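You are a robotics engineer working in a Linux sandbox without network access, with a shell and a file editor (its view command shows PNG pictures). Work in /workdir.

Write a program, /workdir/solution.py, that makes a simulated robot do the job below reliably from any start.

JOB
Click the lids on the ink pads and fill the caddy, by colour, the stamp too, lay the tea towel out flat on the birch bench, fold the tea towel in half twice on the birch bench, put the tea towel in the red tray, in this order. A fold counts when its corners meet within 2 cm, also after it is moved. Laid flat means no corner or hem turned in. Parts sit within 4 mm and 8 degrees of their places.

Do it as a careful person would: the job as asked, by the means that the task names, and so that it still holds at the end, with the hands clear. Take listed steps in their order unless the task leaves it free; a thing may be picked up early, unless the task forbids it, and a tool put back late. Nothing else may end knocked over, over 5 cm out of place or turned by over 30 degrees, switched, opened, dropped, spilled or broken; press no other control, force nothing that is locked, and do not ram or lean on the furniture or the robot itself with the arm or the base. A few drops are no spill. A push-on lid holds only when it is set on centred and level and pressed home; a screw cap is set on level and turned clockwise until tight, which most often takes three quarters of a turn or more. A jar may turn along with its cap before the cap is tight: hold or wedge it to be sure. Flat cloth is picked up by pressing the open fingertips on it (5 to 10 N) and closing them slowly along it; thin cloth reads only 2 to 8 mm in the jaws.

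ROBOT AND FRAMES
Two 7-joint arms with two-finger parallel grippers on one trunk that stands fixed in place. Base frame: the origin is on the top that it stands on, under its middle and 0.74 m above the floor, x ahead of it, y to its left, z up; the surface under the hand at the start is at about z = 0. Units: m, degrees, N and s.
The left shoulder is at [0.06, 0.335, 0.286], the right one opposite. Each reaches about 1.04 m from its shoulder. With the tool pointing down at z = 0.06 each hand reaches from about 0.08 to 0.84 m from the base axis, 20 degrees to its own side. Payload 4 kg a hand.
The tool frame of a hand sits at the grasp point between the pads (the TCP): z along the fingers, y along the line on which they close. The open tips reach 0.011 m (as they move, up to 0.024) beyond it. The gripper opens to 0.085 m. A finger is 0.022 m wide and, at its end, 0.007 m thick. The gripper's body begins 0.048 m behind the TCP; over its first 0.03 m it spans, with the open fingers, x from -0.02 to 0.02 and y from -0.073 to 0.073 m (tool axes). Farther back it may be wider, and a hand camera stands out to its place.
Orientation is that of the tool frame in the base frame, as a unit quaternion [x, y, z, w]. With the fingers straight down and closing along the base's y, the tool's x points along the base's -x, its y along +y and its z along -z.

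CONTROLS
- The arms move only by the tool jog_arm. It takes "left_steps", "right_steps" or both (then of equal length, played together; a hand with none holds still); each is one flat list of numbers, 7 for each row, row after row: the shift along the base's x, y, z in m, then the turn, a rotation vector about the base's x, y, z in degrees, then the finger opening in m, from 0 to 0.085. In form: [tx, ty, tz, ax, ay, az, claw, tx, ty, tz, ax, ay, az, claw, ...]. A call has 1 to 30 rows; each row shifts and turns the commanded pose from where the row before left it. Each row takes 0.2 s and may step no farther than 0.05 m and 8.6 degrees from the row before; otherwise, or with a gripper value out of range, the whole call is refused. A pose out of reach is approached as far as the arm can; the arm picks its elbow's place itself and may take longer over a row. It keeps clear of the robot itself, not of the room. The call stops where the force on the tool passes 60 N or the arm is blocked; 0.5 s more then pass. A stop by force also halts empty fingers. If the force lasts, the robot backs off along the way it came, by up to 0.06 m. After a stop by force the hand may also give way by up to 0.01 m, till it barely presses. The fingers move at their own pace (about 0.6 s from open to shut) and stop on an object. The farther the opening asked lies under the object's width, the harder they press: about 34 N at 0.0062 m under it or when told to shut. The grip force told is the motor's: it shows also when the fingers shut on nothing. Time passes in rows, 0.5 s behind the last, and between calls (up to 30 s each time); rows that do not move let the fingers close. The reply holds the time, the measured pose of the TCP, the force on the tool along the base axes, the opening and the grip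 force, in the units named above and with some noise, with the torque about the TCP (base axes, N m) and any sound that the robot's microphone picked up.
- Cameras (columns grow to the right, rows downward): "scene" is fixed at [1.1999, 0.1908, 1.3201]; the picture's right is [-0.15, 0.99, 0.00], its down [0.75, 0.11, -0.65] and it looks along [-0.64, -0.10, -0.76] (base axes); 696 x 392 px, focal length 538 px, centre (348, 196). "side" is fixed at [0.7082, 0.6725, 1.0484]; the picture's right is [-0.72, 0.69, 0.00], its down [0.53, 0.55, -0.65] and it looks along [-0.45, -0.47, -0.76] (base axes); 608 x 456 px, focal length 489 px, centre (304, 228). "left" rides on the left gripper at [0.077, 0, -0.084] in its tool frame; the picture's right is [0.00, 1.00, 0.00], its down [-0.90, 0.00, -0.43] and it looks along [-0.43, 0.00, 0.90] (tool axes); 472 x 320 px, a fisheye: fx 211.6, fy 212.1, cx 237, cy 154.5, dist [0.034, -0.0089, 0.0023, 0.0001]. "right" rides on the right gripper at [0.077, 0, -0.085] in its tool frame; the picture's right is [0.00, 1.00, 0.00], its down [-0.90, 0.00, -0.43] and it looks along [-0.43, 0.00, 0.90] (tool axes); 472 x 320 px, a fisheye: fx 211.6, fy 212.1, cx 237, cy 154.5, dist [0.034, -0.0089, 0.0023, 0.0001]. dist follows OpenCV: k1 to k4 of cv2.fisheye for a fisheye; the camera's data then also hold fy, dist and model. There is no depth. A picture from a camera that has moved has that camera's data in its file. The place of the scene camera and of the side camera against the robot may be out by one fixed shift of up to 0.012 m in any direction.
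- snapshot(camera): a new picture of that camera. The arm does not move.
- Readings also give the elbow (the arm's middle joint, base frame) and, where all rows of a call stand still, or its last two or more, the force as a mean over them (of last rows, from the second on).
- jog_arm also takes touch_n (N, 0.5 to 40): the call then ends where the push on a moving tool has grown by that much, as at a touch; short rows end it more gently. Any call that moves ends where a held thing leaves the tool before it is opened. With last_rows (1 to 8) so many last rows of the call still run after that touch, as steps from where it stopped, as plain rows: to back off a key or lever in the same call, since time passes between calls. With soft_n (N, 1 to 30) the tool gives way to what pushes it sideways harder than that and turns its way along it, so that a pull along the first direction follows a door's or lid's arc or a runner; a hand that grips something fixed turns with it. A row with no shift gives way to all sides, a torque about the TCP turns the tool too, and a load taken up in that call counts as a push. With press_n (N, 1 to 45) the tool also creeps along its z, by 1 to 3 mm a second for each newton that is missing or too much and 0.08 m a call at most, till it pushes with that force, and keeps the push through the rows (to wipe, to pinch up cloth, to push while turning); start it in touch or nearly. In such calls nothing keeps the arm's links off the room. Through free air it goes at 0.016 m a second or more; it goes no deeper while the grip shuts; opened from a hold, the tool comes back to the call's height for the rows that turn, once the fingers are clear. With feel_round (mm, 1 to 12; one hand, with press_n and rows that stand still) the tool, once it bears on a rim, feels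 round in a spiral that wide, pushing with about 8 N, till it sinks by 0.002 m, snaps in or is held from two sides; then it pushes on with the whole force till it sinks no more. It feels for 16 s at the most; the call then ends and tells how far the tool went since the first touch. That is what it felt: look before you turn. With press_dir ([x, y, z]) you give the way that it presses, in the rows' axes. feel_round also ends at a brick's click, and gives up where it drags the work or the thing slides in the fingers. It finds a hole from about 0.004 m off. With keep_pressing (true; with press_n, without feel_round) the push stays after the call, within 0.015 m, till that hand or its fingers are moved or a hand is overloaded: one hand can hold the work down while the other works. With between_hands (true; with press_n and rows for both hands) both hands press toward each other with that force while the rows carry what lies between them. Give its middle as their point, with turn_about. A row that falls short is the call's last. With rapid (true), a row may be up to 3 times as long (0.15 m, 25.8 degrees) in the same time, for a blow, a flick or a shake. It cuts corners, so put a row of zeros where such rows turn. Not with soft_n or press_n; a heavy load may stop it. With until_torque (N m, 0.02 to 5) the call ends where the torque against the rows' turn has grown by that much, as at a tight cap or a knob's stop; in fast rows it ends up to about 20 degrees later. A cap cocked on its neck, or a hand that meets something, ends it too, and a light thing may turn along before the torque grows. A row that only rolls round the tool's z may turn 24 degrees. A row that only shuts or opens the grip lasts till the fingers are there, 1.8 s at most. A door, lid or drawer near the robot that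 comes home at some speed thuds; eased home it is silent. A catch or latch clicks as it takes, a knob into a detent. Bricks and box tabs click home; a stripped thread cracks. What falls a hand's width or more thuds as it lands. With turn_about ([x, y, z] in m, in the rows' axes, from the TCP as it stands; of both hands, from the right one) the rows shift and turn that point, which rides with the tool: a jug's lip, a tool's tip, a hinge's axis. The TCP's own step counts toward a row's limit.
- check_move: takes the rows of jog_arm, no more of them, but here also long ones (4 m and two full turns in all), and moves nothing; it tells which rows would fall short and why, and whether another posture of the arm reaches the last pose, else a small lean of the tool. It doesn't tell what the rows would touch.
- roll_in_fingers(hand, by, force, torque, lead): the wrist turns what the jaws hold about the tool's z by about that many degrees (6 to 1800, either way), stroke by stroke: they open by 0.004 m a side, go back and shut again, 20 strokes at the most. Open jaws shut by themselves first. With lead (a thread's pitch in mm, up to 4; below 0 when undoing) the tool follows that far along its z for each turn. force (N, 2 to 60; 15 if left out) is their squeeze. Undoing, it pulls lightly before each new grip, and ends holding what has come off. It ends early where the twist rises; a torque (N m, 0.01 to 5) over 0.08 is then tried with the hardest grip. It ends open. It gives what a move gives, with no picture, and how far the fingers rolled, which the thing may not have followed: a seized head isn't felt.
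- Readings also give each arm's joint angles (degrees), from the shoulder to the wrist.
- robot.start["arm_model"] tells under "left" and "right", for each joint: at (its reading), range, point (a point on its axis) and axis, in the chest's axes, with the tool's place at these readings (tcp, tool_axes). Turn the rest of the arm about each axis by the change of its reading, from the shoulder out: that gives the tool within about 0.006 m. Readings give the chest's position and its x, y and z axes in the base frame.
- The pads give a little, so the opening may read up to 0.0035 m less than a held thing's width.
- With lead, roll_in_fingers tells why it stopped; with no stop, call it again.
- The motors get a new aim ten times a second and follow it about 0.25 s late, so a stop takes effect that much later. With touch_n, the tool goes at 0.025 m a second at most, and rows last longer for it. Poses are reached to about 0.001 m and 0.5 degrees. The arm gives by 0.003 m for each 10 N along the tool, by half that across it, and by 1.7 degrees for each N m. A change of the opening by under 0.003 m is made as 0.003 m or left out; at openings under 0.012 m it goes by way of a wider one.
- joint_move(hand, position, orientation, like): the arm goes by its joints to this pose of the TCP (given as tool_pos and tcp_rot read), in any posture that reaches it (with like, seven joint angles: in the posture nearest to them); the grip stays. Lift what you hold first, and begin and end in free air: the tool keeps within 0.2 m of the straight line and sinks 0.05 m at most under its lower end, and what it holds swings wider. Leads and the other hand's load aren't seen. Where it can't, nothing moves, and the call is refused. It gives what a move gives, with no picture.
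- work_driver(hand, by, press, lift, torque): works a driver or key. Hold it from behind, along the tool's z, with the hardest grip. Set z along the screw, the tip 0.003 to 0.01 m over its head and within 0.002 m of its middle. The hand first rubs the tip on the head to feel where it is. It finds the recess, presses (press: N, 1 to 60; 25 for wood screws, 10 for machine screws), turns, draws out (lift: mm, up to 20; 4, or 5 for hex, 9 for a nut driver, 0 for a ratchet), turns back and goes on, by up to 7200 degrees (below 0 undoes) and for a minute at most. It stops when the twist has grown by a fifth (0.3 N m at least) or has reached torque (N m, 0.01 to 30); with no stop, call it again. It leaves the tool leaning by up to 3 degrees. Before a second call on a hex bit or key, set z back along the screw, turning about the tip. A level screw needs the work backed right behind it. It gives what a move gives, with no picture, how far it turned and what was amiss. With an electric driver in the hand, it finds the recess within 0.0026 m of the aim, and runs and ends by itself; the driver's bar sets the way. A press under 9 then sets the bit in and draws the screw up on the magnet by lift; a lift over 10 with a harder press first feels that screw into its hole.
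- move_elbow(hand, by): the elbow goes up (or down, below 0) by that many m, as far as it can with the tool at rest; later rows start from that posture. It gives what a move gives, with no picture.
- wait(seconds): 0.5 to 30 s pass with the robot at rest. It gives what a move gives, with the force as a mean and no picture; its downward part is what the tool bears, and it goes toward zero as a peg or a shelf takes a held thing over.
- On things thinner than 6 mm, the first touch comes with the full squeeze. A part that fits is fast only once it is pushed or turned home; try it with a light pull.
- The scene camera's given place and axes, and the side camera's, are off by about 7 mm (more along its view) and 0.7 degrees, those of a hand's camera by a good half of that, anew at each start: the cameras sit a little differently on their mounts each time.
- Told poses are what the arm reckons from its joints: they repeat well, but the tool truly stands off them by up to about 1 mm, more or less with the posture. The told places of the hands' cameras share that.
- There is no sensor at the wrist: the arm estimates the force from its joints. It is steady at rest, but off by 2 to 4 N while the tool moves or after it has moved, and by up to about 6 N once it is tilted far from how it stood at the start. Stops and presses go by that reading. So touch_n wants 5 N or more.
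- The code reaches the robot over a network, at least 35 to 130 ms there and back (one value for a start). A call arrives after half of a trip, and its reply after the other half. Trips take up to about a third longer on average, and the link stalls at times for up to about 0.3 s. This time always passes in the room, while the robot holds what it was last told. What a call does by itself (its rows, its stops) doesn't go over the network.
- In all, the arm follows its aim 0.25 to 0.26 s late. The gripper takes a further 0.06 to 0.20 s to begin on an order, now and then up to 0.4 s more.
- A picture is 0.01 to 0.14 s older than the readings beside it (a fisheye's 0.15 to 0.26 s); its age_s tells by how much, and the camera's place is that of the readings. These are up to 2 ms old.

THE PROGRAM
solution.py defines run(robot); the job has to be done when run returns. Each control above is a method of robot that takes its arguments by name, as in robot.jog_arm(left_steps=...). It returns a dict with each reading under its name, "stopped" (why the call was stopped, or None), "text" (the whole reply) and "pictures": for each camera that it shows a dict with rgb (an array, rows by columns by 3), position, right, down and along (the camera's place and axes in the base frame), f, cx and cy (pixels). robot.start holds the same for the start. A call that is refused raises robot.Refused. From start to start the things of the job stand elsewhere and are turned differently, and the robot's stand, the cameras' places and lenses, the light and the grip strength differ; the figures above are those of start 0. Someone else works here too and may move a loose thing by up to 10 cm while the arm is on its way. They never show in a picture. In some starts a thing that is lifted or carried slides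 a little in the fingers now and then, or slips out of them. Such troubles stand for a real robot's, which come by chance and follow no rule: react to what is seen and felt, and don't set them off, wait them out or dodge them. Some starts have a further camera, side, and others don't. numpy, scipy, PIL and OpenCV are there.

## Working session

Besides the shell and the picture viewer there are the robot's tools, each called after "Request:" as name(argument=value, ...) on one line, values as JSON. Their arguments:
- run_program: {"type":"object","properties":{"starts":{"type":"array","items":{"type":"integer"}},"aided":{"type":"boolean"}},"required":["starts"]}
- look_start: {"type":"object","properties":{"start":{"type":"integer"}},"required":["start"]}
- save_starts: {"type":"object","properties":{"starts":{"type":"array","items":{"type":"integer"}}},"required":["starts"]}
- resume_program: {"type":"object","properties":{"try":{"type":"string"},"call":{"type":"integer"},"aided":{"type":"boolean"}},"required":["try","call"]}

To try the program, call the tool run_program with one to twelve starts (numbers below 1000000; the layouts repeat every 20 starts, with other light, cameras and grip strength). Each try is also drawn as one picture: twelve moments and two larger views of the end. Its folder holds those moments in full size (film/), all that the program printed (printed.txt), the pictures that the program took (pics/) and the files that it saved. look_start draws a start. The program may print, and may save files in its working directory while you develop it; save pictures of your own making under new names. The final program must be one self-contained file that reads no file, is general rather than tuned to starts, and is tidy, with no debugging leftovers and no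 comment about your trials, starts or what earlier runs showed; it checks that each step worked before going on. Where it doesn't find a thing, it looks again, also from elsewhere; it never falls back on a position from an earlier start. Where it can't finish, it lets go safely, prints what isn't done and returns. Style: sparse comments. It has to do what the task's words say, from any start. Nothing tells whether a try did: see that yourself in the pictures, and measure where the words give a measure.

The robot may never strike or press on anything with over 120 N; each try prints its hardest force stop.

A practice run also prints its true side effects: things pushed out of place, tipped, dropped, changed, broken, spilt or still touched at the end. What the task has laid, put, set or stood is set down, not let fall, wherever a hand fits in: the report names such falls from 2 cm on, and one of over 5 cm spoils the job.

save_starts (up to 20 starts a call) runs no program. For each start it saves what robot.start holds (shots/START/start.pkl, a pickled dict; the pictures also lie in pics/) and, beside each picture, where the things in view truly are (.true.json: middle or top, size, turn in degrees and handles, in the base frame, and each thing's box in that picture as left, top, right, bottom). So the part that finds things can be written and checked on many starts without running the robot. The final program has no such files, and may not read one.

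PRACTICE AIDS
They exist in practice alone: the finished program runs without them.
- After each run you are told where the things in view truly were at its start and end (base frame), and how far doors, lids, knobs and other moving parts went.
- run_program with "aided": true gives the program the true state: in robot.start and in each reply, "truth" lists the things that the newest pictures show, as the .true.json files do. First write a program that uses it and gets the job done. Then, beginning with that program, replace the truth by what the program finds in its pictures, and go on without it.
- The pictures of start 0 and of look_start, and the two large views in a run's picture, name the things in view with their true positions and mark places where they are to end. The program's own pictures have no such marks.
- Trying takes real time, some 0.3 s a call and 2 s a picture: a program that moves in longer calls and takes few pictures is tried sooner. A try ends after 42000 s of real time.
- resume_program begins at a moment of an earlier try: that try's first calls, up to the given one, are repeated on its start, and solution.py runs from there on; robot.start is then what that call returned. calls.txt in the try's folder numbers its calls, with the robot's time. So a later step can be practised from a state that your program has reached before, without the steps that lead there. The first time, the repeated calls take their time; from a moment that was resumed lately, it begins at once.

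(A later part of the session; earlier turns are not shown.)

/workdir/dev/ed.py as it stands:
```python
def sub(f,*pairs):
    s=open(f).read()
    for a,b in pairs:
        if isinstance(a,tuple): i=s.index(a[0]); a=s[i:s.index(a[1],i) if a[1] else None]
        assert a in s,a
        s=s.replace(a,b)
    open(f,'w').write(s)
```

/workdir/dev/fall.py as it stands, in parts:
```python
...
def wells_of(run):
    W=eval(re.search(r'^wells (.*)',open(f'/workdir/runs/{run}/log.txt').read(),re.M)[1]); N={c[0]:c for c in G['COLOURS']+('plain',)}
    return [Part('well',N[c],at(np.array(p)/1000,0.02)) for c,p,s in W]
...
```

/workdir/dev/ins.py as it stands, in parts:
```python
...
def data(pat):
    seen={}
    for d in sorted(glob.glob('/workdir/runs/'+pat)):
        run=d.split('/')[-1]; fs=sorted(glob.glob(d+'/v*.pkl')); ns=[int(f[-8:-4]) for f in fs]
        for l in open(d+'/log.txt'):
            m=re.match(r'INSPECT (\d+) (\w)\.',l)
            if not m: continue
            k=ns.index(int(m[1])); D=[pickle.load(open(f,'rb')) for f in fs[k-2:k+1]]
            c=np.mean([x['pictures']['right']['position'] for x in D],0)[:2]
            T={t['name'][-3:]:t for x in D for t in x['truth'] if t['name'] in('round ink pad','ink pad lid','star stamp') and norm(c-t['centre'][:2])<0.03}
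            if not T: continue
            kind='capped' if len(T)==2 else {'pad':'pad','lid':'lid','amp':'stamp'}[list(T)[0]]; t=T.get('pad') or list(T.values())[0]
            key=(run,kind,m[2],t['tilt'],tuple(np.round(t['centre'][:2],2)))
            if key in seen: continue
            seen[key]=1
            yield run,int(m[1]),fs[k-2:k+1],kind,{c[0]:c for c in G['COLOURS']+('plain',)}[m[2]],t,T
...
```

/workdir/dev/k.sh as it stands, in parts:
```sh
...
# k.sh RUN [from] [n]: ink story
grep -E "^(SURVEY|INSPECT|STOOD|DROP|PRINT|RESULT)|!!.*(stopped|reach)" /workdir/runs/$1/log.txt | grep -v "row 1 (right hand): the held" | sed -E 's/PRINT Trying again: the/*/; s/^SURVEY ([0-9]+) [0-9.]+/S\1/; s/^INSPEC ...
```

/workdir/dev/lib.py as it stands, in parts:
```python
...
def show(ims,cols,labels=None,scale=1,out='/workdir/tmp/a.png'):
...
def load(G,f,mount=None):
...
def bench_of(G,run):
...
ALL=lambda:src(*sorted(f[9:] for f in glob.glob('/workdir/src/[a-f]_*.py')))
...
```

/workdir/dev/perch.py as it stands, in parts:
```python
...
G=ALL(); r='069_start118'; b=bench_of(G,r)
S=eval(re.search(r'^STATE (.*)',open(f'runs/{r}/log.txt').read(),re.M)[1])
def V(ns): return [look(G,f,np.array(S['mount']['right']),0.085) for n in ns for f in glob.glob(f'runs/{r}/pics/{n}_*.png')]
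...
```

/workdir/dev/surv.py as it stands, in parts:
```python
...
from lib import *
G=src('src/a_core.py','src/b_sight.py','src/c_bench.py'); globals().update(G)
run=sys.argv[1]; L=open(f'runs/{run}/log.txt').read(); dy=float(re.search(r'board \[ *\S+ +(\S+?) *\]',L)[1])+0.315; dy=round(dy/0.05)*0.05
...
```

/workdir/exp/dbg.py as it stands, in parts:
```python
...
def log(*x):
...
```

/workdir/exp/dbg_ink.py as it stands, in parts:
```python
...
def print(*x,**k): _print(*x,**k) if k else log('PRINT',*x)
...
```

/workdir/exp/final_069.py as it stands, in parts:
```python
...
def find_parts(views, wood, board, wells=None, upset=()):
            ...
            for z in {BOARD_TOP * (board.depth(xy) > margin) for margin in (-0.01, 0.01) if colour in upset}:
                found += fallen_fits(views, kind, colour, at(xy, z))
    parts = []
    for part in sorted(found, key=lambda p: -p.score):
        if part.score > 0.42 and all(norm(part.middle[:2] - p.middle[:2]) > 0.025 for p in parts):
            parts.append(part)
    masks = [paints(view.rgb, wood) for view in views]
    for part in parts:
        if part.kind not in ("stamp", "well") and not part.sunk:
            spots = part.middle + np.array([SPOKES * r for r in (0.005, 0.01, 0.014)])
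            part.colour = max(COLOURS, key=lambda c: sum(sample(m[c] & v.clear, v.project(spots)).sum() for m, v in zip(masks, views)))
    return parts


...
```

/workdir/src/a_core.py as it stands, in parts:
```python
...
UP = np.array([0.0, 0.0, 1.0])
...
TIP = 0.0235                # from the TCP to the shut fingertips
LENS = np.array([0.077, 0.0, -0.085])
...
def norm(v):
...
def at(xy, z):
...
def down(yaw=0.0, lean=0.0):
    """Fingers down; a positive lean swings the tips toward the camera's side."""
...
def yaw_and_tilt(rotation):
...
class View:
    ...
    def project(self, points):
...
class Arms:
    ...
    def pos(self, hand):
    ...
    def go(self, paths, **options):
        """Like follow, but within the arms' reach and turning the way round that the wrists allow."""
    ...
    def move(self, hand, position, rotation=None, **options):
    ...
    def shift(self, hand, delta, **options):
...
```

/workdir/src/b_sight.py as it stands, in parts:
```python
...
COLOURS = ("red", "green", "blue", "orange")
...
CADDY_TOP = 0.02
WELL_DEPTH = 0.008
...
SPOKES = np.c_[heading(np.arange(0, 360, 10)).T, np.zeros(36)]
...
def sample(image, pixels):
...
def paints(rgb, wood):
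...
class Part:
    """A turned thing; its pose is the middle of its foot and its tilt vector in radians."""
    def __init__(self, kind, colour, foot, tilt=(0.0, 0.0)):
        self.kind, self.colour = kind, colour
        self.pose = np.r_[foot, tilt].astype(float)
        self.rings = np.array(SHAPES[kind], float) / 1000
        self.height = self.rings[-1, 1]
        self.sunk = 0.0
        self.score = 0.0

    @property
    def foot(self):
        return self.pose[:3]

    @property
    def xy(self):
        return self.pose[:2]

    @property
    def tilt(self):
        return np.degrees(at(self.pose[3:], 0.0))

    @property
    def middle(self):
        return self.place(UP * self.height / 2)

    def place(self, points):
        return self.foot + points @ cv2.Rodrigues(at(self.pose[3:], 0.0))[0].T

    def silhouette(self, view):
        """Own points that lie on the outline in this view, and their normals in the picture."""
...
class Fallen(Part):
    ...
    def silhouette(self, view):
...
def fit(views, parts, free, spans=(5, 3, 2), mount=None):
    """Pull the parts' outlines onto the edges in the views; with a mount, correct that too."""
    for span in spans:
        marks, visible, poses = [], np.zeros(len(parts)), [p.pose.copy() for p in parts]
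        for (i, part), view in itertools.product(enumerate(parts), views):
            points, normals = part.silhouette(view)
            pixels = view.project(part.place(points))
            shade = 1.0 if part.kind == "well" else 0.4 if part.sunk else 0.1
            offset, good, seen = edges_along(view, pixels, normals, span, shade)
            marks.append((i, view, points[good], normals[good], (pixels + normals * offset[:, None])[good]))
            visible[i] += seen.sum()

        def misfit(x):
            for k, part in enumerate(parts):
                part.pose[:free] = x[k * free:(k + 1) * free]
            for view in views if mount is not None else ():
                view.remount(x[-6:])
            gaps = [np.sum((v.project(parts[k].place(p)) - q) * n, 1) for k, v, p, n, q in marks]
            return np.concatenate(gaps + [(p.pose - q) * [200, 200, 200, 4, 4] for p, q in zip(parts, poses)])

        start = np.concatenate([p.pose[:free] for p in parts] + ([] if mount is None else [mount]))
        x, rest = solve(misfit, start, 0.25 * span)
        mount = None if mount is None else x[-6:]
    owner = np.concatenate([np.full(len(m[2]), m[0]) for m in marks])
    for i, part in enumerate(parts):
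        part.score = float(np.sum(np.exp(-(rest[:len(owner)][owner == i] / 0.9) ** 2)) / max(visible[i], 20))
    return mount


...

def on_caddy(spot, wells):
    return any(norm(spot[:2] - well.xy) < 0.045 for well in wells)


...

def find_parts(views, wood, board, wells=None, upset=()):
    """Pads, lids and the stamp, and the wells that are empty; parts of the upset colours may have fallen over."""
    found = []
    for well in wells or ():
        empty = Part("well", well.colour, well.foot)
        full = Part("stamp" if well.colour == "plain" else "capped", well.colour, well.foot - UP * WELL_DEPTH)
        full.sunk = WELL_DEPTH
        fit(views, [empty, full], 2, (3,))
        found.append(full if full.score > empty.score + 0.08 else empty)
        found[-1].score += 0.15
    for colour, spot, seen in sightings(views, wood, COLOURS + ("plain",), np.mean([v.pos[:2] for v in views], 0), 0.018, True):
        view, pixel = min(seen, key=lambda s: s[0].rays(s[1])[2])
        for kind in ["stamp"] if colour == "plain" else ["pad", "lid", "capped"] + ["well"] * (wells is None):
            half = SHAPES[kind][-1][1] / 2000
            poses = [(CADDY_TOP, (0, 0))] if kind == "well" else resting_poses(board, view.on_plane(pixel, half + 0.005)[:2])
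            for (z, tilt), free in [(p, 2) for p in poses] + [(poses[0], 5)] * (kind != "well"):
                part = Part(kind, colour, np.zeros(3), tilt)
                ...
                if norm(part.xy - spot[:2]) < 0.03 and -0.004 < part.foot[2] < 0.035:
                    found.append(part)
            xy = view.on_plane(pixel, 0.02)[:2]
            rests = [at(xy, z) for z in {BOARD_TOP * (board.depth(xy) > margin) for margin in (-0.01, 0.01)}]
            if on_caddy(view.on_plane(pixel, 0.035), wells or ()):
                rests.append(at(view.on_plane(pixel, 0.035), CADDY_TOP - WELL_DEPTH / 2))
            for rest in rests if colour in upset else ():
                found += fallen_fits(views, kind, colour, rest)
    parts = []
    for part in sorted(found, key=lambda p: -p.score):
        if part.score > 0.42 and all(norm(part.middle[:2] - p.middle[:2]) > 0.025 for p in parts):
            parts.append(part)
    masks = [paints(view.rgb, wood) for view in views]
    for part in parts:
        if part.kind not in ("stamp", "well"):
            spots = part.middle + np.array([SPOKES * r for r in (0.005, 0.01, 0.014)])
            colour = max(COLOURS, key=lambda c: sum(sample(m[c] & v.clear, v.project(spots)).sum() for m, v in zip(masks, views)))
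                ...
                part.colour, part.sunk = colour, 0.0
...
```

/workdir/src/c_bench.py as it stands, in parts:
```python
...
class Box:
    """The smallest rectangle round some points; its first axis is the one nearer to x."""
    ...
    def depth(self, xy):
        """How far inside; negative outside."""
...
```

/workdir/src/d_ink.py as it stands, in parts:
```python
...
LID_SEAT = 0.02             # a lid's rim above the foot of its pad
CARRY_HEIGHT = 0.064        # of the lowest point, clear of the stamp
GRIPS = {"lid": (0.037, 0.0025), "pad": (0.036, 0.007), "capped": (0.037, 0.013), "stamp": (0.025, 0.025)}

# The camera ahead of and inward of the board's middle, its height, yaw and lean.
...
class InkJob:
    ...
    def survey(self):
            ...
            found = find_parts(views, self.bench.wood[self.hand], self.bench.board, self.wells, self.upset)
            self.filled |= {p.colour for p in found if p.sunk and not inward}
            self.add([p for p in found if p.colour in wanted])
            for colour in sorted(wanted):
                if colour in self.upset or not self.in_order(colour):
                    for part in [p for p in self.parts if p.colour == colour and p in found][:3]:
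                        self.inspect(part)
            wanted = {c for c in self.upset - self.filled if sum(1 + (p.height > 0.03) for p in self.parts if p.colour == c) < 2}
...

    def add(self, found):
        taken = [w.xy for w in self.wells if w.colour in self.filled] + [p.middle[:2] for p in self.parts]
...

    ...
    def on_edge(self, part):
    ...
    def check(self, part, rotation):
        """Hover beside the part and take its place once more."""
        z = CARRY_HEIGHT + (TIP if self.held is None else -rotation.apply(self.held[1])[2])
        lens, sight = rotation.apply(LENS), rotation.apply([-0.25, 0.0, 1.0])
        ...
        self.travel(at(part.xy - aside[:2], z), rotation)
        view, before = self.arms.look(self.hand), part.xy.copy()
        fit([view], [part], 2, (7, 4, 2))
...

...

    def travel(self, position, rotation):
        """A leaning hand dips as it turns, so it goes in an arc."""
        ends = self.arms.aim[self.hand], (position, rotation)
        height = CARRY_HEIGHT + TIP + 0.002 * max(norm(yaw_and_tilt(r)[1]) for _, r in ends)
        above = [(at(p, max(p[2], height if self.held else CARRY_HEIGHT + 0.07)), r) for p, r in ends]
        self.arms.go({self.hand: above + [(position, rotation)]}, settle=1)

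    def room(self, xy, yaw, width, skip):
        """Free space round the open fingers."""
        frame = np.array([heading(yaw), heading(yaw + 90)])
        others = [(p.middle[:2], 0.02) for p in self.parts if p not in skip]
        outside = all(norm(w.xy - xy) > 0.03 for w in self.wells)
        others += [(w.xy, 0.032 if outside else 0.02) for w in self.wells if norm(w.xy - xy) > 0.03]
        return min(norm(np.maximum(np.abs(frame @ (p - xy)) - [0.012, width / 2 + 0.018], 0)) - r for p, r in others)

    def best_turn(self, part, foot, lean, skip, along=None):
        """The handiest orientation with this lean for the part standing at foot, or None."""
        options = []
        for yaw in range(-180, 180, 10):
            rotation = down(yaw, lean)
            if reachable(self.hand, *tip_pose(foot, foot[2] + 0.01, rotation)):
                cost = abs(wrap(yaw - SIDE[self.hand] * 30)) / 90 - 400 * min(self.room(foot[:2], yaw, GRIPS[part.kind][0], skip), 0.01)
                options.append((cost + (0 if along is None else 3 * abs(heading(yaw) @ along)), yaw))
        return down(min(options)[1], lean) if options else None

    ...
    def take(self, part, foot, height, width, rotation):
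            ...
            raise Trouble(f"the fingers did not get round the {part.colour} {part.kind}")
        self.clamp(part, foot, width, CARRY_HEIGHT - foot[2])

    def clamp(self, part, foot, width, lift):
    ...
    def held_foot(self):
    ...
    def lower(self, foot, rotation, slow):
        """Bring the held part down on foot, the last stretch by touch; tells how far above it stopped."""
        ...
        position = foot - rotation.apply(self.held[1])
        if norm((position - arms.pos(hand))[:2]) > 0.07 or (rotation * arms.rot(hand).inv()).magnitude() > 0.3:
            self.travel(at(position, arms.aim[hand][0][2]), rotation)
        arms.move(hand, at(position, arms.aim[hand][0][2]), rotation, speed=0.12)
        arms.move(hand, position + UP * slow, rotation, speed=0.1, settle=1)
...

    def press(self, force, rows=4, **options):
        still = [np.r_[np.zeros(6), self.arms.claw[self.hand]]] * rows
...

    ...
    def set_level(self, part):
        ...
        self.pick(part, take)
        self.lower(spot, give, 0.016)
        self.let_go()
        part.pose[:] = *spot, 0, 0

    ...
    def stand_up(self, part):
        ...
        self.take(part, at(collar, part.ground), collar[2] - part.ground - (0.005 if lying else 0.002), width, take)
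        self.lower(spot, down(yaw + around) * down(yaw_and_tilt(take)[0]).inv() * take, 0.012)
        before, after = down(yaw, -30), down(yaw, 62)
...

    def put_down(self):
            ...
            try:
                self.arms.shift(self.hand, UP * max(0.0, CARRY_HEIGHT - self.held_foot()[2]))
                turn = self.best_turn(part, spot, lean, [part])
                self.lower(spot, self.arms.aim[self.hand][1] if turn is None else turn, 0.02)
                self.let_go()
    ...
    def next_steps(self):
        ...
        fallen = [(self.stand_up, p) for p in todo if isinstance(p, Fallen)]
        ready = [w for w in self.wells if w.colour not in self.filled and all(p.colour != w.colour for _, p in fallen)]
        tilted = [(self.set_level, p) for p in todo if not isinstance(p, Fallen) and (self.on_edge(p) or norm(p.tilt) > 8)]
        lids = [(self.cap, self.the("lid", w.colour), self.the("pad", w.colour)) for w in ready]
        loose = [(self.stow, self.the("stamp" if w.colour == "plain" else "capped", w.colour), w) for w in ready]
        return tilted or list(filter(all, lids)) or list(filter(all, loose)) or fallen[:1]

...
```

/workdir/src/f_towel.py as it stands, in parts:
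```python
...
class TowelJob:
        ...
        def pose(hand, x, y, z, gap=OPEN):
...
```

```bash
cd /workdir && cat > dev/i.sh <<'E'
#!/bin/bash
# i.sh RUN_startK nlines: ink story after the first drop
sed -n '/^DROP/,$p' runs/$1/log.txt | grep -E '^(DROP|SURVEY|PRINT|STOOD|RESULT)' | sed "s/Trying again: //; s/('lid', [^)]*),\? \?//g; s/0\.\([0-9]\)/.\1/g; s/capped/cap/g; s/[',]//g" | awk -v a=${3:-1} -v b=$2 'NR>=a&&NR<=b' | cut -c1-200
E
chmod +x dev/i.sh; for k in 60 61 63 64 65; do echo == $k; dev/i.sh 070_start$k 22; done
```

```text
== 60
DROP (cap blue) 147
PRINT the blue cap slipped out of the fingers.
SURVEY 204 368.0 p.stamp:.79 o.cap:.77 r.cap:.71 g.cap:.63  
SURVEY 261 495.5 o.cap:.88 p.stamp:.82 r.cap:.80 g.cap:.57 b.pad^:.43  
DROP (cap red) 271
PRINT the red cap slipped out of the fingers.
SURVEY 330 665.1 p.stamp:.79 o.cap:.73 g.cap:.73 r.cap>-125:.57 b.pad^:.42  [(pad [.236 -.308 .035] 107) ]
DROP (cap orange) 356
PRINT the orange cap slipped out of the fingers.
SURVEY 433 95.5 p.stamp:.74 r.cap>60:.55 g [(pad [.236 -.308 .035] 107) ]
PRINT the plain well is not where it was.
SURVEY 512 1148.7 p.stamp:.59 r.cap>-127:.58 g [(pad [.236 -.308 .035] 107) ]
PRINT the plain well is not where it was.
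SURVEY 617 1461.8 r.cap>61:.62 p.stamp:.60 g [(pad [.236 -.308 .035] 107) ]
PRINT the plain well is not where it was.
SURVEY 699 1688.5 p.stamp:.57 r.cap>60:.55 g [(pad [.236 -.308 .035] 107) ]
PRINT the plain well is not where it was.
SURVEY 775 189.5 p.stamp:.60 r.cap>-126:.51 b.cap>-42:.49 g [(pad [.236 -.308 .035] 107) ]
PRINT the plain well is not where it was.
SURVEY 876 2189.0 p.stamp:.58 r.cap>-126:.54 g [(pad [.236 -.308 .035] 107) ]
PRINT the plain well is not where it was.
SURVEY 968 2463.1 p.stamp:.62 g [(pad [.236 -.308 .035] 107) ]
== 61
DROP (cap red) 186
PRINT the red cap slipped out of the fingers.
SURVEY 241 409.2 p.stamp:.73 g.cap:.67 b.cap:.62 o.cap:.59  
DROP (cap orange) 251
PRINT the orange cap slipped out of the fingers.
SURVEY 298 542.1 p.stamp:.78 g.cap:.66 b.cap:.66 o.cap:.59  [(pad [.281 -.34 .035] 109) ]
PRINT the fingers did not get round the orange cap.
SURVEY 344 65.5 p.stamp:.70 g.cap:.64 o.cap:.63 b.cap:.61  [(pad [.281 -.34 .035] 109) ]
PRINT the fingers did not get round the orange cap.
SURVEY 389 756.9 p.stamp:.76 b.cap:.71 g.cap:.65 o.cap>-75:.59  [(pad [.281 -.34 .035] 109) ]
DROP (cap blue) 398
PRINT the blue cap slipped out of the fingers.
SURVEY 446 88.9 p.stamp:.79 g.cap:.66 o.cap:.61  [(pad [.071 -.517 .018] 90) (pad [.28 -.34 .035] 109) ]
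PRINT the orange cap is not in the fingers.
SURVEY 515 1072.5 b.cap>-9:.84 p.stamp:.79 g.cap:.70 o.cap>-74:.51  [(pad [.071 -.517 .018] 90) (pad [.284 -.344 .035] 105) ]
DROP (cap green) 525
PRINT the green cap slipped out of the fingers.
SURVEY 606 1316.0 b.cap>-9:.82 p.stamp:.81 g.cap>1:.79 o.cap>-76:.50  [(pad [.071 -.517 .018] 90) (pad [.357 .005 .018] 90) (pad [.284 -.344 .035] 105) ]
DROP (stamp plain) 616
PRINT the plain stamp slipped out of the fingers.
SURVEY 680 1512.2 b.cap>-9:.82 g.cap>2:.80 p.stamp>-76:.60 o.cap>-76:.52  [(pad [.071 -.517 .018] 90) (pad [.357 .005 .018] 90) (pad [.284 -.344 .035] 105) (amp [.475 -.402 .022] 100) ]
STOOD 701 b.cap>-9:.70
== 63
DROP (cap orange) 180
PRINT the orange cap slipped out of the fingers.
SURVEY 214 351.8 p.stamp:.80 b.cap:.69 rg 
DROP (cap blue) 223
PRINT the blue cap slipped out of the fingers.
SURVEY 257 434.8 p.stamp:.85 rg [(pad [.092 -.206 .018] 90) ]
DROP (stamp plain) 266
PRINT the plain stamp slipped out of the fingers.
SURVEY 307 533.5 b.cap>-13:.61 rg [(pad [.092 -.206 .018] 90) ]
STOOD 327 b.cap>-13:.55
SURVEY 376 699.5 b.cap:.70 o.pad^:.44 rg 
SURVEY 420 777.1  rgb [(amp [.215 -.316 .031] 86)]
SURVEY 457 867.3  rgb [(amp [.215 -.316 .031] 86)]
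SURVEY 490 941.0 o.cap>-140:.43 rgb [(amp [.215 -.316 .031] 86)]
STOOD 494 o.cap>-140:.30
PRINT the fingers did not get round the orange cap.
SURVEY 526 1013.7 o.cap>-139:.42 rgb [(amp [.215 -.316 .031] 87)]
STOOD 530 o.cap>-139:.32
PRINT the fingers did not get round the orange cap.
SURVEY 571 1131.3  rgb [(amp [.215 -.317 .031] 87)]
SURVEY 602 1196.5  rgb [(amp [.215 -.317 .031] 87)]
SURVEY 633 1258.6 o.pad^:.42 rgb [(amp [.215 -.317 .031] 87)]
== 64
DROP (cap blue) 165
PRINT the blue cap slipped out of the fingers.
SURVEY 208 366.3 p.stamp:.84 r.cap:.79 g.cap:.69 o.cap:.68 b.pad^:.47  
DROP (cap green) 230
PRINT the green cap slipped out of the fingers.
SURVEY 270 493.7 p.stamp:.82 o.cap:.74 b.pad^:.44 r [(pad [.126 -.398 .018] 90) ]
DROP (cap orange) 280
PRINT the orange cap slipped out of the fingers.
SURVEY 321 616.8 p.stamp:.86 b.cap>-87:.46 r [(pad [.126 -.398 .018] 90) (pad [.278 -.332 .034] 66) ]
DROP (stamp plain) 331
PRINT the plain stamp slipped out of the fingers.
SURVEY 404 848.6 p.stamp>80:.52 b.cap>70:.44 r [(pad [.124 -.4 .018] 90) (pad [.278 -.332 .034] 66) (amp [.168 -.389 .016] 100) ]
STOOD 409 p.stamp>80:.56
PRINT the fingers did not get round the plain stamp.
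SURVEY 447 948.1  r [(pad [.125 -.399 .018] 89) (pad [.278 -.332 .034] 66) (amp [.168 -.389 .016] 100) ]
SURVEY 493 1067.0 p.stamp>80:.49 b.cap>2:.44 r [(pad [.125 -.399 .018] 89) (pad [.278 -.332 .034] 66) (amp [.168 -.389 .016] 100) ]
STOOD 498 p.stamp>80:.60
PRINT the fingers did not get round the plain stamp.
SURVEY 555 123.9 p.stamp>78:.49 o.lid>-100:.45 b.cap>-1:.44 r [(pad [.125 -.399 .018] 89) (pad [.281 -.332 .034] 66) (amp [.168 -.389 .016] 100) ]
STOOD 559 p.stamp>78:.57
PRINT the fingers did not get round the plain stamp.
SURVEY 612 1374.6 p.stamp>78:.49 r [(pad [.125 -.399 .018] 89) (pad [.281 -.332 .034] 66) (amp [.168 -.389 .016] 100) ]
== 65
DROP (cap red) 216
PRINT the red cap slipped out of the fingers.
SURVEY 263 448.3 p.stamp:.82 b.cap:.79 o.cap:.72 g.cap:.65  
DROP (cap orange) 303
PRINT the orange cap slipped out of the fingers.
SURVEY 345 622.9 p.stamp:.81 o.cap^:.65 gb [(pad [.242 -.151 .022] 180) ]
DROP (stamp plain) 355
PRINT the plain stamp slipped out of the fingers.
SURVEY 412 785.5 o.cap^:.63 gb [(pad [.242 -.151 .022] 180) (amp [.127 -.312 .016] 100) ]
STOOD 442 o.cap^:.65
SURVEY 481 936.9 o.cap:.60 gb [(amp [.127 -.312 .016] 100)]
SURVEY 524 1012.3  bog [(amp [.127 -.312 .016] 100)]
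SURVEY 549 1061.5  bog [(amp [.127 -.312 .016] 100)]
SURVEY 586 1126.6  bog [(amp [.127 -.312 .016] 100)]
SURVEY 633 1238.4  bog [(amp [.127 -.312 .016] 100)]
SURVEY 666 131.6  bog [(amp [.127 -.312 .016] 100)]
SURVEY 705 1385.4  bog [(amp [.127 -.312 .016] 100)]
SURVEY 741 1476.8  bog [(amp [.127 -.312 .016] 100)]
SURVEY 778 1548.3  bog [(amp [.127 -.312 .016] 100)]
SURVEY 810 1618.7  bog [(amp [.127 -.312 .016] 100)]
SURVEY 854 1714.5  bog [(amp [.127 -.312 .016] 100)]
RESULT too many surveys
```

```bash
cd /workdir && n=0; for d in runs/0[3-6]*; do f=$d/log.txt; grep -q '^INKDONE' $f 2>/dev/null || grep -q "^wells" $f 2>/dev/null || continue; grep -q '^DROP' $f && continue; grep -q '^SURVEY' $f || continue; n=$((n+1)); x=$(grep -E '^PRINT.*(slipped|slid in)' $f | grep -v towel | sed 's/PRINT Trying again: the //; s/ the fingers.//' | tr '\n' ';'); [ -n "$x" ] && echo "$d $x"; done; echo $n; sed -n '/^DROP/,$p' runs/070_start62/log.txt | grep -E '^(DROP|SURV)' | cut -c1-150
```

```text
runs/049_start22 red lid slipped out of;
runs/049_start32 plain stamp slid in;
runs/060_start44 blue capped slipped out of;plain stamp slipped out of;
runs/060_start45 red lid slipped out of;
runs/060_start49 green capped slid in;
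runs/063_start56 blue capped slipped out of;
43
```

```bash
cd /workdir && cp src/d_ink.py exp/d_ink_070.py && python3 - <<'E'
import sys; sys.path.insert(0,'dev')
from ed import sub
sub('src/d_ink.py',
('''CARRY_HEIGHT = 0.064        # of the lowest point, clear of the stamp
''','''CARRY_HEIGHT = 0.064        # of the lowest point, clear of the stamp
LOW_HEIGHT = 0.03           # likewise, clear of the caddy
'''),
(('        z = CARRY_HEIGHT + (TIP if','        view, before = self.arms.look'),'''        z = CARRY_HEIGHT + TIP if self.held is None else LOW_HEIGHT - rotation.apply(self.held[1])[2]
        lens, sight = rotation.apply(LENS), rotation.apply([-0.25, 0.0, 1.0])
        hover = at(part.foot - lens - sight * (part.foot[2] + part.height - z - lens[2]) / sight[2], z)
        if self.held is None:
            self.travel(hover, rotation)
        else:
            self.carry(hover + rotation.apply(self.held[1]), rotation, part.xy)
'''),
(('    def travel(','    def room('),'''    def travel(self, position, rotation):
        above = [(at(p, max(p[2], CARRY_HEIGHT + 0.07)), r) for p, r in (self.arms.aim[self.hand], (position, rotation))]
        self.arms.go({self.hand: above + [(position, rotation)]}, settle=1)

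    def carry(self, goal, rotation, *onward):
        """Keep the held part low and take it round the others; where that can't be done, over them."""
        (part, foot, _), board = self.held, self.bench.board
        start, goal, before = self.held_foot()[:2], goal[:2], self.arms.aim[self.hand][1]
        others = [p.middle[:2] for p in self.parts if p is not part] + [w.xy for w in self.wells if w.colour in self.filled]
        high = CARRY_HEIGHT + 0.002 * max(0.0, norm(yaw_and_tilt(before)[1]) - 30)

        def height(*stops):
            way = np.concatenate(np.linspace(stops[:-1], stops[1:], 25))
            free = not self.upset and board.depth(way).min() > 0 and np.linalg.norm(way[:, None] - others, axis=-1).min() > 0.05
            return LOW_HEIGHT if free else high

        bends = board.centre + list(itertools.product(*(np.arange(-h, h, 0.015) for h in board.half - 0.02))) @ board.axes
        bend = min([start] + [b for b in bends if not on_caddy(b, self.wells)],
                   key=lambda b: norm(b - start) * height(start, b) ** 2 + norm(goal - b) * height(b, goal, *onward) ** 2)
        first, second = height(start, bend), height(bend, goal, *onward)
        stops = (start, first, before), (bend, first, rotation), (bend, second, rotation), (goal, second, rotation)
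        self.arms.go({self.hand: [(at(xy, z) - r.apply(foot), r) for xy, z, r in stops]}, speed=0.15, settle=1)

'''),
('''        outside = all(norm(w.xy - xy) > 0.03 for w in self.wells)
        others += [(w.xy, 0.032 if outside else 0.02) for w in self.wells if norm(w.xy - xy) > 0.03]
''','''        others += [(w.xy, 0.02 * (w.colour in self.filled) if on_caddy(xy, self.wells) else 0.032)
                   for w in self.wells if norm(w.xy - xy) > 0.03]
'''),
('self.clamp(part, foot, width, CARRY_HEIGHT - foot[2])','self.clamp(part, foot, width, LOW_HEIGHT - foot[2])'),
(('        if norm((position - arms.pos(hand))[:2]) > 0.07','        arms.move(hand, at(position, arms.aim[hand][0][2]), rotation, speed=0.12)'),''),
('''        self.lower(spot, give, 0.016)
''','''        self.bring(spot, give, 0.016)
'''),
('        self.lower(spot, down(yaw + around)','        self.bring(spot, down(yaw + around)'),
('''                self.arms.shift(self.hand, UP * max(0.0, CARRY_HEIGHT - self.held_foot()[2]))
''',''),
('self.lower(spot, self.arms.aim','self.bring(spot, self.arms.aim'),
('    def press(','''    def bring(self, foot, rotation, slow):
        self.carry(foot, rotation)
        self.lower(foot, rotation, slow)

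    def press('''),
('''        ready = [w for w in self.wells if w.colour not in self.filled and all(p.colour != w.colour for _, p in fallen)]
        tilted = [(self.set_level, p) for p in todo if not isinstance(p, Fallen) and (self.on_edge(p) or norm(p.tilt) > 8)]
''','''        ready = [w for w in self.wells if w.colour not in self.filled and all(p.colour != w.colour for _, p in fallen)]
        ready.sort(key=lambda w: w.xy[0])
        tilted = [(self.set_level, p) for p in todo
                  if not isinstance(p, Fallen) and (self.on_edge(p) or norm(p.tilt) > 8 or on_caddy(p.xy, self.wells))]
'''))
sub('src/b_sight.py',
('0.4 if part.sunk else 0.1','0.4 if 0.009 < part.ground < 0.024 else 0.1'),
('''    @property
    def ground(self):
        """The height of its lowest point."""
        tilt = norm(self.pose[3:])
        return self.foot[2] - np.max(self.rings @ [abs(np.sin(tilt)), -np.cos(tilt)])

''',''),
('''    def place(self, points):''','''    @property
    def ground(self):
        """The height of its lowest point."""
        tilt = norm(self.pose[3:])
        return self.foot[2] - np.max(self.rings @ [abs(np.sin(tilt)), -np.cos(tilt)])

    def place(self, points):'''),
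('def find_parts(','''def caddy_fits(views, kind, colour, wells):
    """Its colour doesn't set a part off from the caddy and the wells, so try the whole top."""
    box = Box(np.array([w.xy for w in wells]))
    spots = box.centre + list(itertools.product(*(np.arange(-h, h, 0.01) for h in box.half + 0.03))) @ box.axes
    parts = [Part(kind, colour, at(xy, CADDY_TOP)) for xy in spots]
    for part in parts:
        fit(views, [part], 2, (6, 4))
    found = []
    for part, free in itertools.product(sorted(parts, key=lambda p: -p.score)[:40], (2, 5)):
        found.append(Part(kind, colour, part.foot))
        fit(views, found[-1:], free, (4, 3, 2))
        found[-1].score -= 0.1 * (free == 5)
    return [p for p in found if p.score > 0.5 and 0.008 < p.ground < 0.024]


def find_parts('''),
('''    parts = []
    for part in sorted(found''','''    for kind, colour in {"stamp" if c == "plain" else "capped": c for c in sorted(upset)}.items():
        found += caddy_fits(views, kind, colour, wells)
    parts = []
    for part in sorted(found'''))
E
cat > dev/perch2.py <<'E'
import sys,os,re,time; sys.path.insert(0,'dev')
from lib import *
G=ALL()
def one(a):
    r,c,up=a; b=bench_of(G,r); L=open(f'runs/{r}/log.txt').read(); N=dict(r='red',g='green',b='blue',o='orange',p='plain')
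    W=[G['Part']('well',N[k],[xy[0]/1000,xy[1]/1000,0.02]) for k,xy,_ in eval(re.search(r'^wells (.*)',L,re.M)[1])]
    ns=[n for n in sorted(int(f[-8:-4]) for f in glob.glob(f'runs/{r}/v*.pkl')) if n>c]
    V=[load(G,f'runs/{r}/v%04d.pkl'%n) for n in ns[:12]]; V=[v for v in V if v.pos[2]>0.25][:4]
    t=time.time(); P=G['find_parts'](V,b.wood['right'],b.board,W,{N[k] for k in up})
    T={(t['name'][-3:],tuple(np.round(np.array(t['centre'])*1000).astype(int).tolist()),t['tilt']) for t in V[0].d['truth'] if t['name'] in('round ink pad','star stamp') and t['centre'][0]<0.32}
    return '%s %d %.0fs %s\n     T %s'%(r,c,time.time()-t,[(p.kind[:3],p.colour[0],(p.middle*1000).round().astype(int).tolist(),round(np.linalg.norm(p.tilt)),round(float(p.score),2),'S'*int(p.sunk>0)) for p in P if p.kind!='well' and p.xy[0]<0.32],T)
import multiprocessing as mp
for s in mp.Pool(4).map(one,[('070_start60',204,'b'),('070_start60',433,'bro'),('070_start61',241,'r'),('070_start61',298,'ro'),('070_start63',214,'o'),('070_start63',420,'op'),('070_start64',208,'b'),('070_start64',321,'bo'),('070_start65',263,'r'),('070_start65',524,'rp')]): print(s.replace("'",'').replace(',',''))
E
python3 dev/perch2.py
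```

```text
070_start60 204 16s [(cap b [270 -250 38] 0 0.6 )]
     T {(pad (271 -250 34) 0)}
070_start60 433 37s [(cap g [232 -381 30] 0 0.97 S) (cap r [232 -312 30] 107 0.71 ) (cap o [294 -276 38] 0 0.57 ) (cap b [270 -249 38] 0 0.54 )]
     T {(pad (295 -276 34) 0) (pad (231 -381 26) 0) (pad (236 -308 35) 107) (pad (271 -248 34) 0)}
070_start61 241 12s []
     T {(pad (294 -296 34) 0) (pad (281 -340 35) 109)}
070_start61 298 32s [(cap o [284 -347 30] 0 0.63 ) (lid r [301 -311 18] 90 0.43 )]
     T {(pad (281 -340 35) 109) (pad (293 -294 34) 0)}
070_start63 214 19s [(cap g [231 -380 30] 0 0.97 S) (cap r [285 -348 30] 0 0.88 S) (cap o [260 -244 38] 0 0.67 )]
     T {(pad (232 -381 26) 0) (pad (286 -348 26) 0) (pad (261 -245 34) 0) (pad (92 -206 18) 90)}
070_start63 420 39s [(cap r [285 -347 30] 0 1.01 S) (cap g [232 -379 30] 0 0.93 S) (cap b [284 -281 30] 0 0.78 S) (cap o [260 -244 38] 0 0.68 )]
     T {(pad (286 -282 26) 0) (amp (215 -316 31) 86) (pad (261 -245 34) 0) (pad (286 -348 26) 0) (pad (232 -381 26) 0)}
070_start64 208 14s [(cap r [286 -398 30] 0 0.72 S) (cap b [261 -368 38] 0 0.69 )]
     T {(pad (126 -398 18) 90) (pad (286 -398 26) 0) (pad (262 -367 34) 0)}
070_start64 321 28s [(cap r [286 -399 30] 0 0.71 S) (cap b [257 -372 38] 0 0.62 ) (pad o [164 -399 18] 90 0.47 )]
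     T {(amp (168 -389 16) 100) (pad (258 -372 34) 0) (pad (286 -398 26) 0) (pad (278 -332 34) 66) (pad (124 -400 18) 90)}
070_start65 263 12s [(cap g [231 -381 30] 0 0.9 S) (cap b [285 -284 30] 0 0.75 S) (cap o [241 -150 18] 0 0.74 ) (cap r [266 -331 38] 3 0.59 )]
     T {(pad (266 -331 34) 0) (pad (242 -151 22) 180) (pad (231 -382 26) 0) (pad (286 -283 26) 0)}
070_start65 524 14s [(cap o [228 -248 30] 0 1.05 S) (cap g [230 -381 30] 0 1.01 S) (cap b [283 -282 30] 0 0.84 S) (cap r [265 -331 38] 0 0.77 )]
     T {(pad (266 -331 34) 0) (pad (285 -282 26) 0) (pad (230 -248 26) 0) (amp (127 -312 16) 100) (pad (230 -381 26) 0)}
```

```bash
cd /workdir && cat > dev/perch3.py <<'E'
import sys,os,re,time; sys.path.insert(0,'dev')
from lib import *
G=ALL(); ims=[]
for r,c,xy in (('070_start61',186,(.294,-.296)),('070_start60',204,(.271,-.25)),('070_start60',433,(.295,-.276))):
    ns=[n for n in sorted(int(f[-8:-4]) for f in glob.glob(f'runs/{r}/v*.pkl')) if n>c]
    V=[load(G,f'runs/{r}/v%04d.pkl'%n) for n in ns[:12]]; V=[v for v in V if v.pos[2]>0.25][:4]
    p=G['Part']('capped','red',[*xy,0.02]); G['fit'](V,[p],2,(3,2)); print(p.pose,p.score,[v.name for v in V])
    for v in V:
        pts,n=p.silhouette(v); px=v.project(p.place(pts)); c0=np.int32(px.mean(0))-40
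        im=cv2.warpAffine(v.rgb*(0.5+0.5*v.clear[...,None]),np.float32([[4,0,-4*c0[0]],[0,4,-4*c0[1]]]),(320,320),flags=cv2.INTER_CUBIC)
        o,g,s=G['edges_along'](v,px,n,2,0.4)
        for q,oo,gg in zip(px,o,g): cv2.circle(im,tuple(int(x) for x in (q-c0)*4),1,(255,255,255) if gg and abs(oo)<0.8 else (0,0,0),-1)
        ims.append(im)
show(ims,4)
E
python3 dev/perch3.py
```

```text
[ 0.2944 -0.2959  0.02    0.      0.    ] 0.6358676460790585 ['v0191r', 'v0193r', 'v0195r', 'v0197r']
[ 0.2702 -0.2503  0.02    0.      0.    ] 0.6042782638354188 ['v0218r', 'v0220r', 'v0222r', 'v0224r']
[ 0.2945 -0.2756  0.02    0.      0.    ] 0.573466849846072 ['v0452r', 'v0454r', 'v0456r', 'v0458r']
```

View /workdir/tmp/a.png

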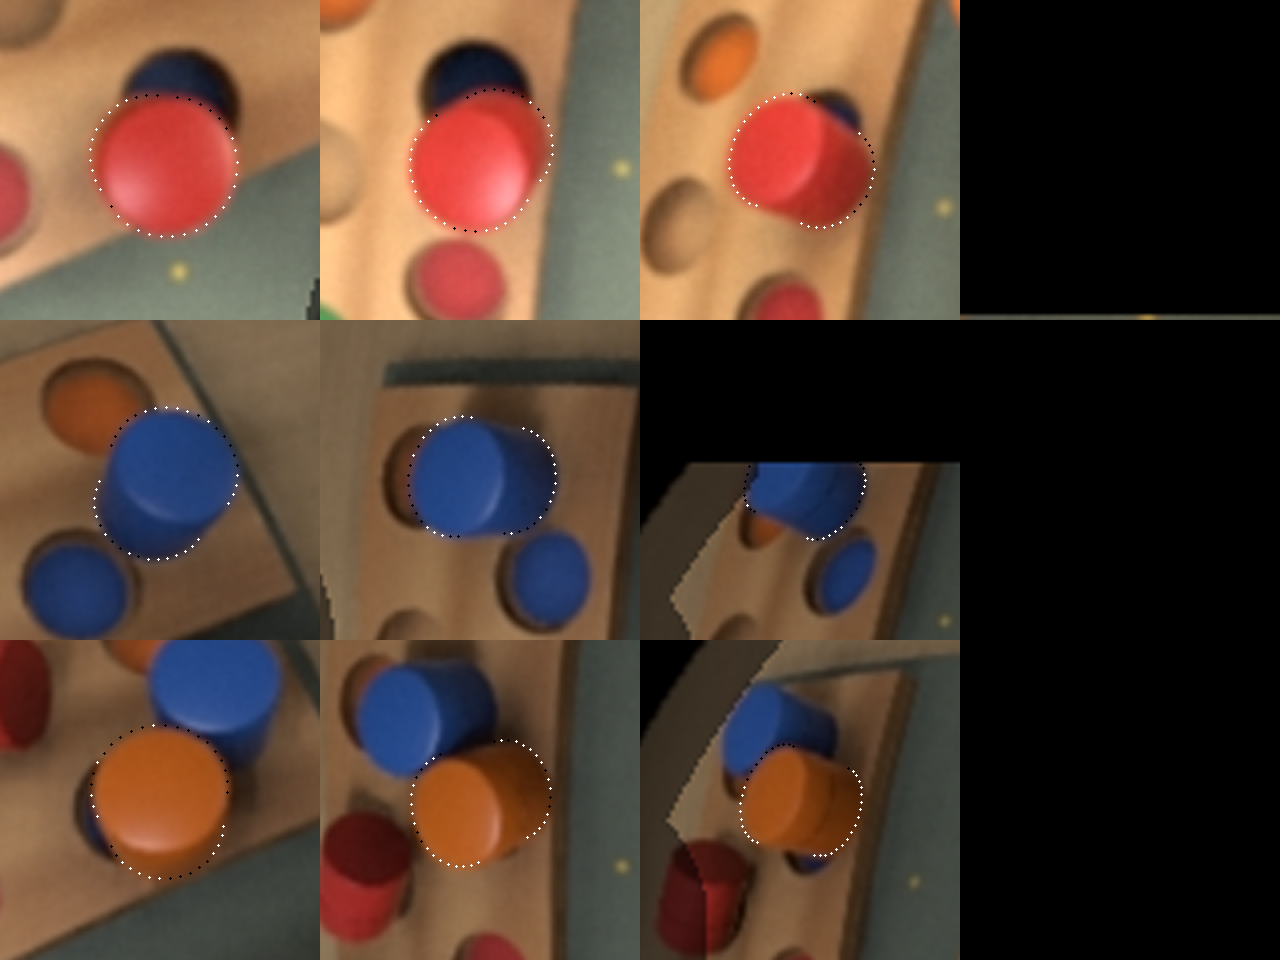

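```bash
cd /workdir && python3 - <<'E'
import sys; sys.path.insert(0,'dev')
from ed import sub
sub('src/b_sight.py',
(('def caddy_fits(','def find_parts('),'''def find_on_caddy(views, wood, colour, wells, filled):
    """The best fit of a part that stands on the caddy or in a well, where colour doesn't set it off."""
    kind, box = "stamp" if colour == "plain" else "capped", Box(np.array([w.xy for w in wells]))
    masks = [paints(view.rgb, wood)[colour] for view in views]

    def possible(part):
        tint = sum(sample(m, v.project(part.middle + SPOKES[None] * 0.01)).mean() for m, v in zip(masks, views))
        return (tint > 1 or colour == "plain") and all(norm(part.xy - w.xy) > 0.03 for w in wells if w.colour in filled)

    spots = box.centre + list(itertools.product(*(np.arange(-h, h, 0.008) for h in box.half + 0.03))) @ box.axes
    seeds = list(filter(possible, (Part(kind, colour, at(xy, CADDY_TOP)) for xy in spots)))
    for part in seeds:
        fit(views, [part], 2, (6, 4))
    found = [seated(views, colour, well) for well in wells]
    for part, free in itertools.product(sorted(seeds, key=lambda p: -p.score)[:12], (2, 5)):
        found.append(Part(kind, colour, part.foot))
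        fit(views, found[-1:], free, (4, 3, 2))
        found[-1].score -= 0.06 * (free == 5)
    found = [p for p in found if p.score > 0.46 and 0.008 < p.ground < 0.024 and possible(p)]
    return max(found, key=lambda p: p.score, default=None)


'''),
('def on_caddy(','''def seated(views, colour, well):
    part = Part("stamp" if colour == "plain" else "capped", colour, well.foot - UP * WELL_DEPTH)
    part.sunk = WELL_DEPTH
    fit(views, [part], 2, (3,))
    return part


def on_caddy('''),
(('        empty = Part("well"','        found.append(full if'),'''        empty, full = Part("well", well.colour, well.foot), seated(views, well.colour, well)
        fit(views, [empty], 2, (3,))
'''),
(('    for kind, colour in {"stamp" if c','    parts = []\n    for part in sorted'),''),
(('        if part.kind not in ("stamp", "well"):',None),'''        if part.kind not in ("stamp", "well") and not part.sunk:
            spots = part.middle + np.array([SPOKES * r for r in (0.005, 0.01, 0.014)])
            part.colour = max(COLOURS, key=lambda c: sum(sample(m[c] & v.clear, v.project(spots)).sum() for m, v in zip(masks, views)))
    return parts
'''))
sub('src/d_ink.py',
('''            self.filled |= {p.colour for p in found if p.sunk and not inward}
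            self.add([p for p in found if p.colour in wanted])
''','''            self.add([p for p in found if p.colour in wanted])
            for well in self.wells:
                if well.colour in self.upset and not inward:
                    self.search_caddy(views, well)
'''),
('    def add(self, found):','''    def search_caddy(self, views, well):
        part = find_on_caddy(views, self.bench.wood[self.hand], well.colour, self.wells, self.filled)
        if part and all(p.score < part.score for p in self.parts if p.colour == well.colour):
            self.parts = [p for p in self.parts if p.colour != well.colour]
            if part.sunk and norm(part.xy - well.xy) < 0.004:
                self.filled.add(well.colour)
            else:
                self.parts.append(part)

    def add(self, found):'''))
s=open('dev/perch2.py').read()
s=s.replace("P=G['find_parts'](V,b.wood['right'],b.board,W,{N[k] for k in up})","P=[p for p in (G['find_on_caddy'](V,b.wood['right'],k,W,set()) for k in N.values()) if p]")
open('dev/perch2.py','w').write(s)
E
python3 dev/perch2.py
```

```text
070_start60 204 10s [(cap b [270 -250 38] 0 0.6 ) (sta p [271 -251 45] 0 0.46 )]
     T {(pad (271 -250 34) 0)}
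070_start60 433 13s [(cap r [235 -311 35] 29 0.63 ) (cap g [232 -381 30] 0 0.82 S) (cap b [271 -249 40] 4 0.58 ) (cap o [294 -276 38] 0 0.57 ) (sta p [236 -378 45] 14 0.49 )]
     T {(pad (271 -248 34) 0) (pad (295 -276 34) 0) (pad (231 -381 26) 0) (pad (236 -308 35) 107)}
070_start61 241 11s [(cap r [294 -295 38] 0 0.58 ) (cap o [285 -346 36] 12 0.54 ) (sta p [286 -348 45] 0 0.49 )]
     T {(pad (294 -296 34) 0) (pad (281 -340 35) 109)}
070_start61 298 11s [(cap r [294 -294 39] 8 0.68 ) (cap o [284 -345 36] 11 0.54 ) (sta p [286 -282 45] 0 0.53 )]
     T {(pad (281 -340 35) 109) (pad (293 -294 34) 0)}
070_start63 214 12s [(cap r [285 -348 30] 0 0.73 S) (cap g [231 -380 30] 0 0.82 S) (cap o [260 -244 38] 0 0.67 ) (sta p [262 -244 45] 7 0.52 )]
     T {(pad (232 -381 26) 0) (pad (261 -245 34) 0) (pad (286 -348 26) 0) (pad (92 -206 18) 90)}
070_start63 420 12s [(cap r [285 -347 30] 0 0.86 S) (cap g [232 -379 30] 0 0.78 S) (cap b [285 -281 33] 3 0.68 ) (cap o [260 -244 38] 0 0.68 ) (sta p [230 -377 43] 9 0.49 )]
     T {(pad (286 -282 26) 0) (pad (261 -245 34) 0) (amp (215 -316 31) 86) (pad (286 -348 26) 0) (pad (232 -381 26) 0)}
070_start64 208 11s [(cap r [284 -398 34] 7 0.57 ) (cap b [261 -368 38] 0 0.69 ) (sta p [235 -299 45] 10 0.56 )]
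     T {(pad (126 -398 18) 90) (pad (262 -367 34) 0) (pad (286 -398 26) 0)}
070_start64 321 11s [(cap r [286 -398 33] 6 0.62 ) (cap g [235 -431 38] 14 0.49 ) (cap b [257 -372 38] 0 0.62 ) (cap o [231 -300 38] 0 0.54 ) (sta p [283 -335 41] 9 0.53 )]
     T {(pad (278 -332 34) 66) (pad (124 -400 18) 90) (pad (258 -372 34) 0) (amp (168 -389 16) 100) (pad (286 -398 26) 0)}
070_start65 263 6s [(cap r [266 -331 38] 0 0.65 ) (cap g [231 -381 30] 0 0.75 S) (cap b [286 -282 35] 2 0.66 ) (sta p [283 -347 45] 0 0.5 )]
     T {(pad (286 -283 26) 0) (pad (242 -151 22) 180) (pad (266 -331 34) 0) (pad (231 -382 26) 0)}
070_start65 524 6s [(cap r [265 -331 38] 0 0.77 ) (cap g [230 -381 30] 0 0.86 S) (cap b [284 -282 34] 5 0.78 ) (cap o [228 -248 30] 0 0.9 S) (sta p [232 -382 44] 6 0.54 )]
     T {(pad (266 -331 34) 0) (pad (285 -282 26) 0) (pad (230 -248 26) 0) (amp (127 -312 16) 100) (pad (230 -381 26) 0)}
```

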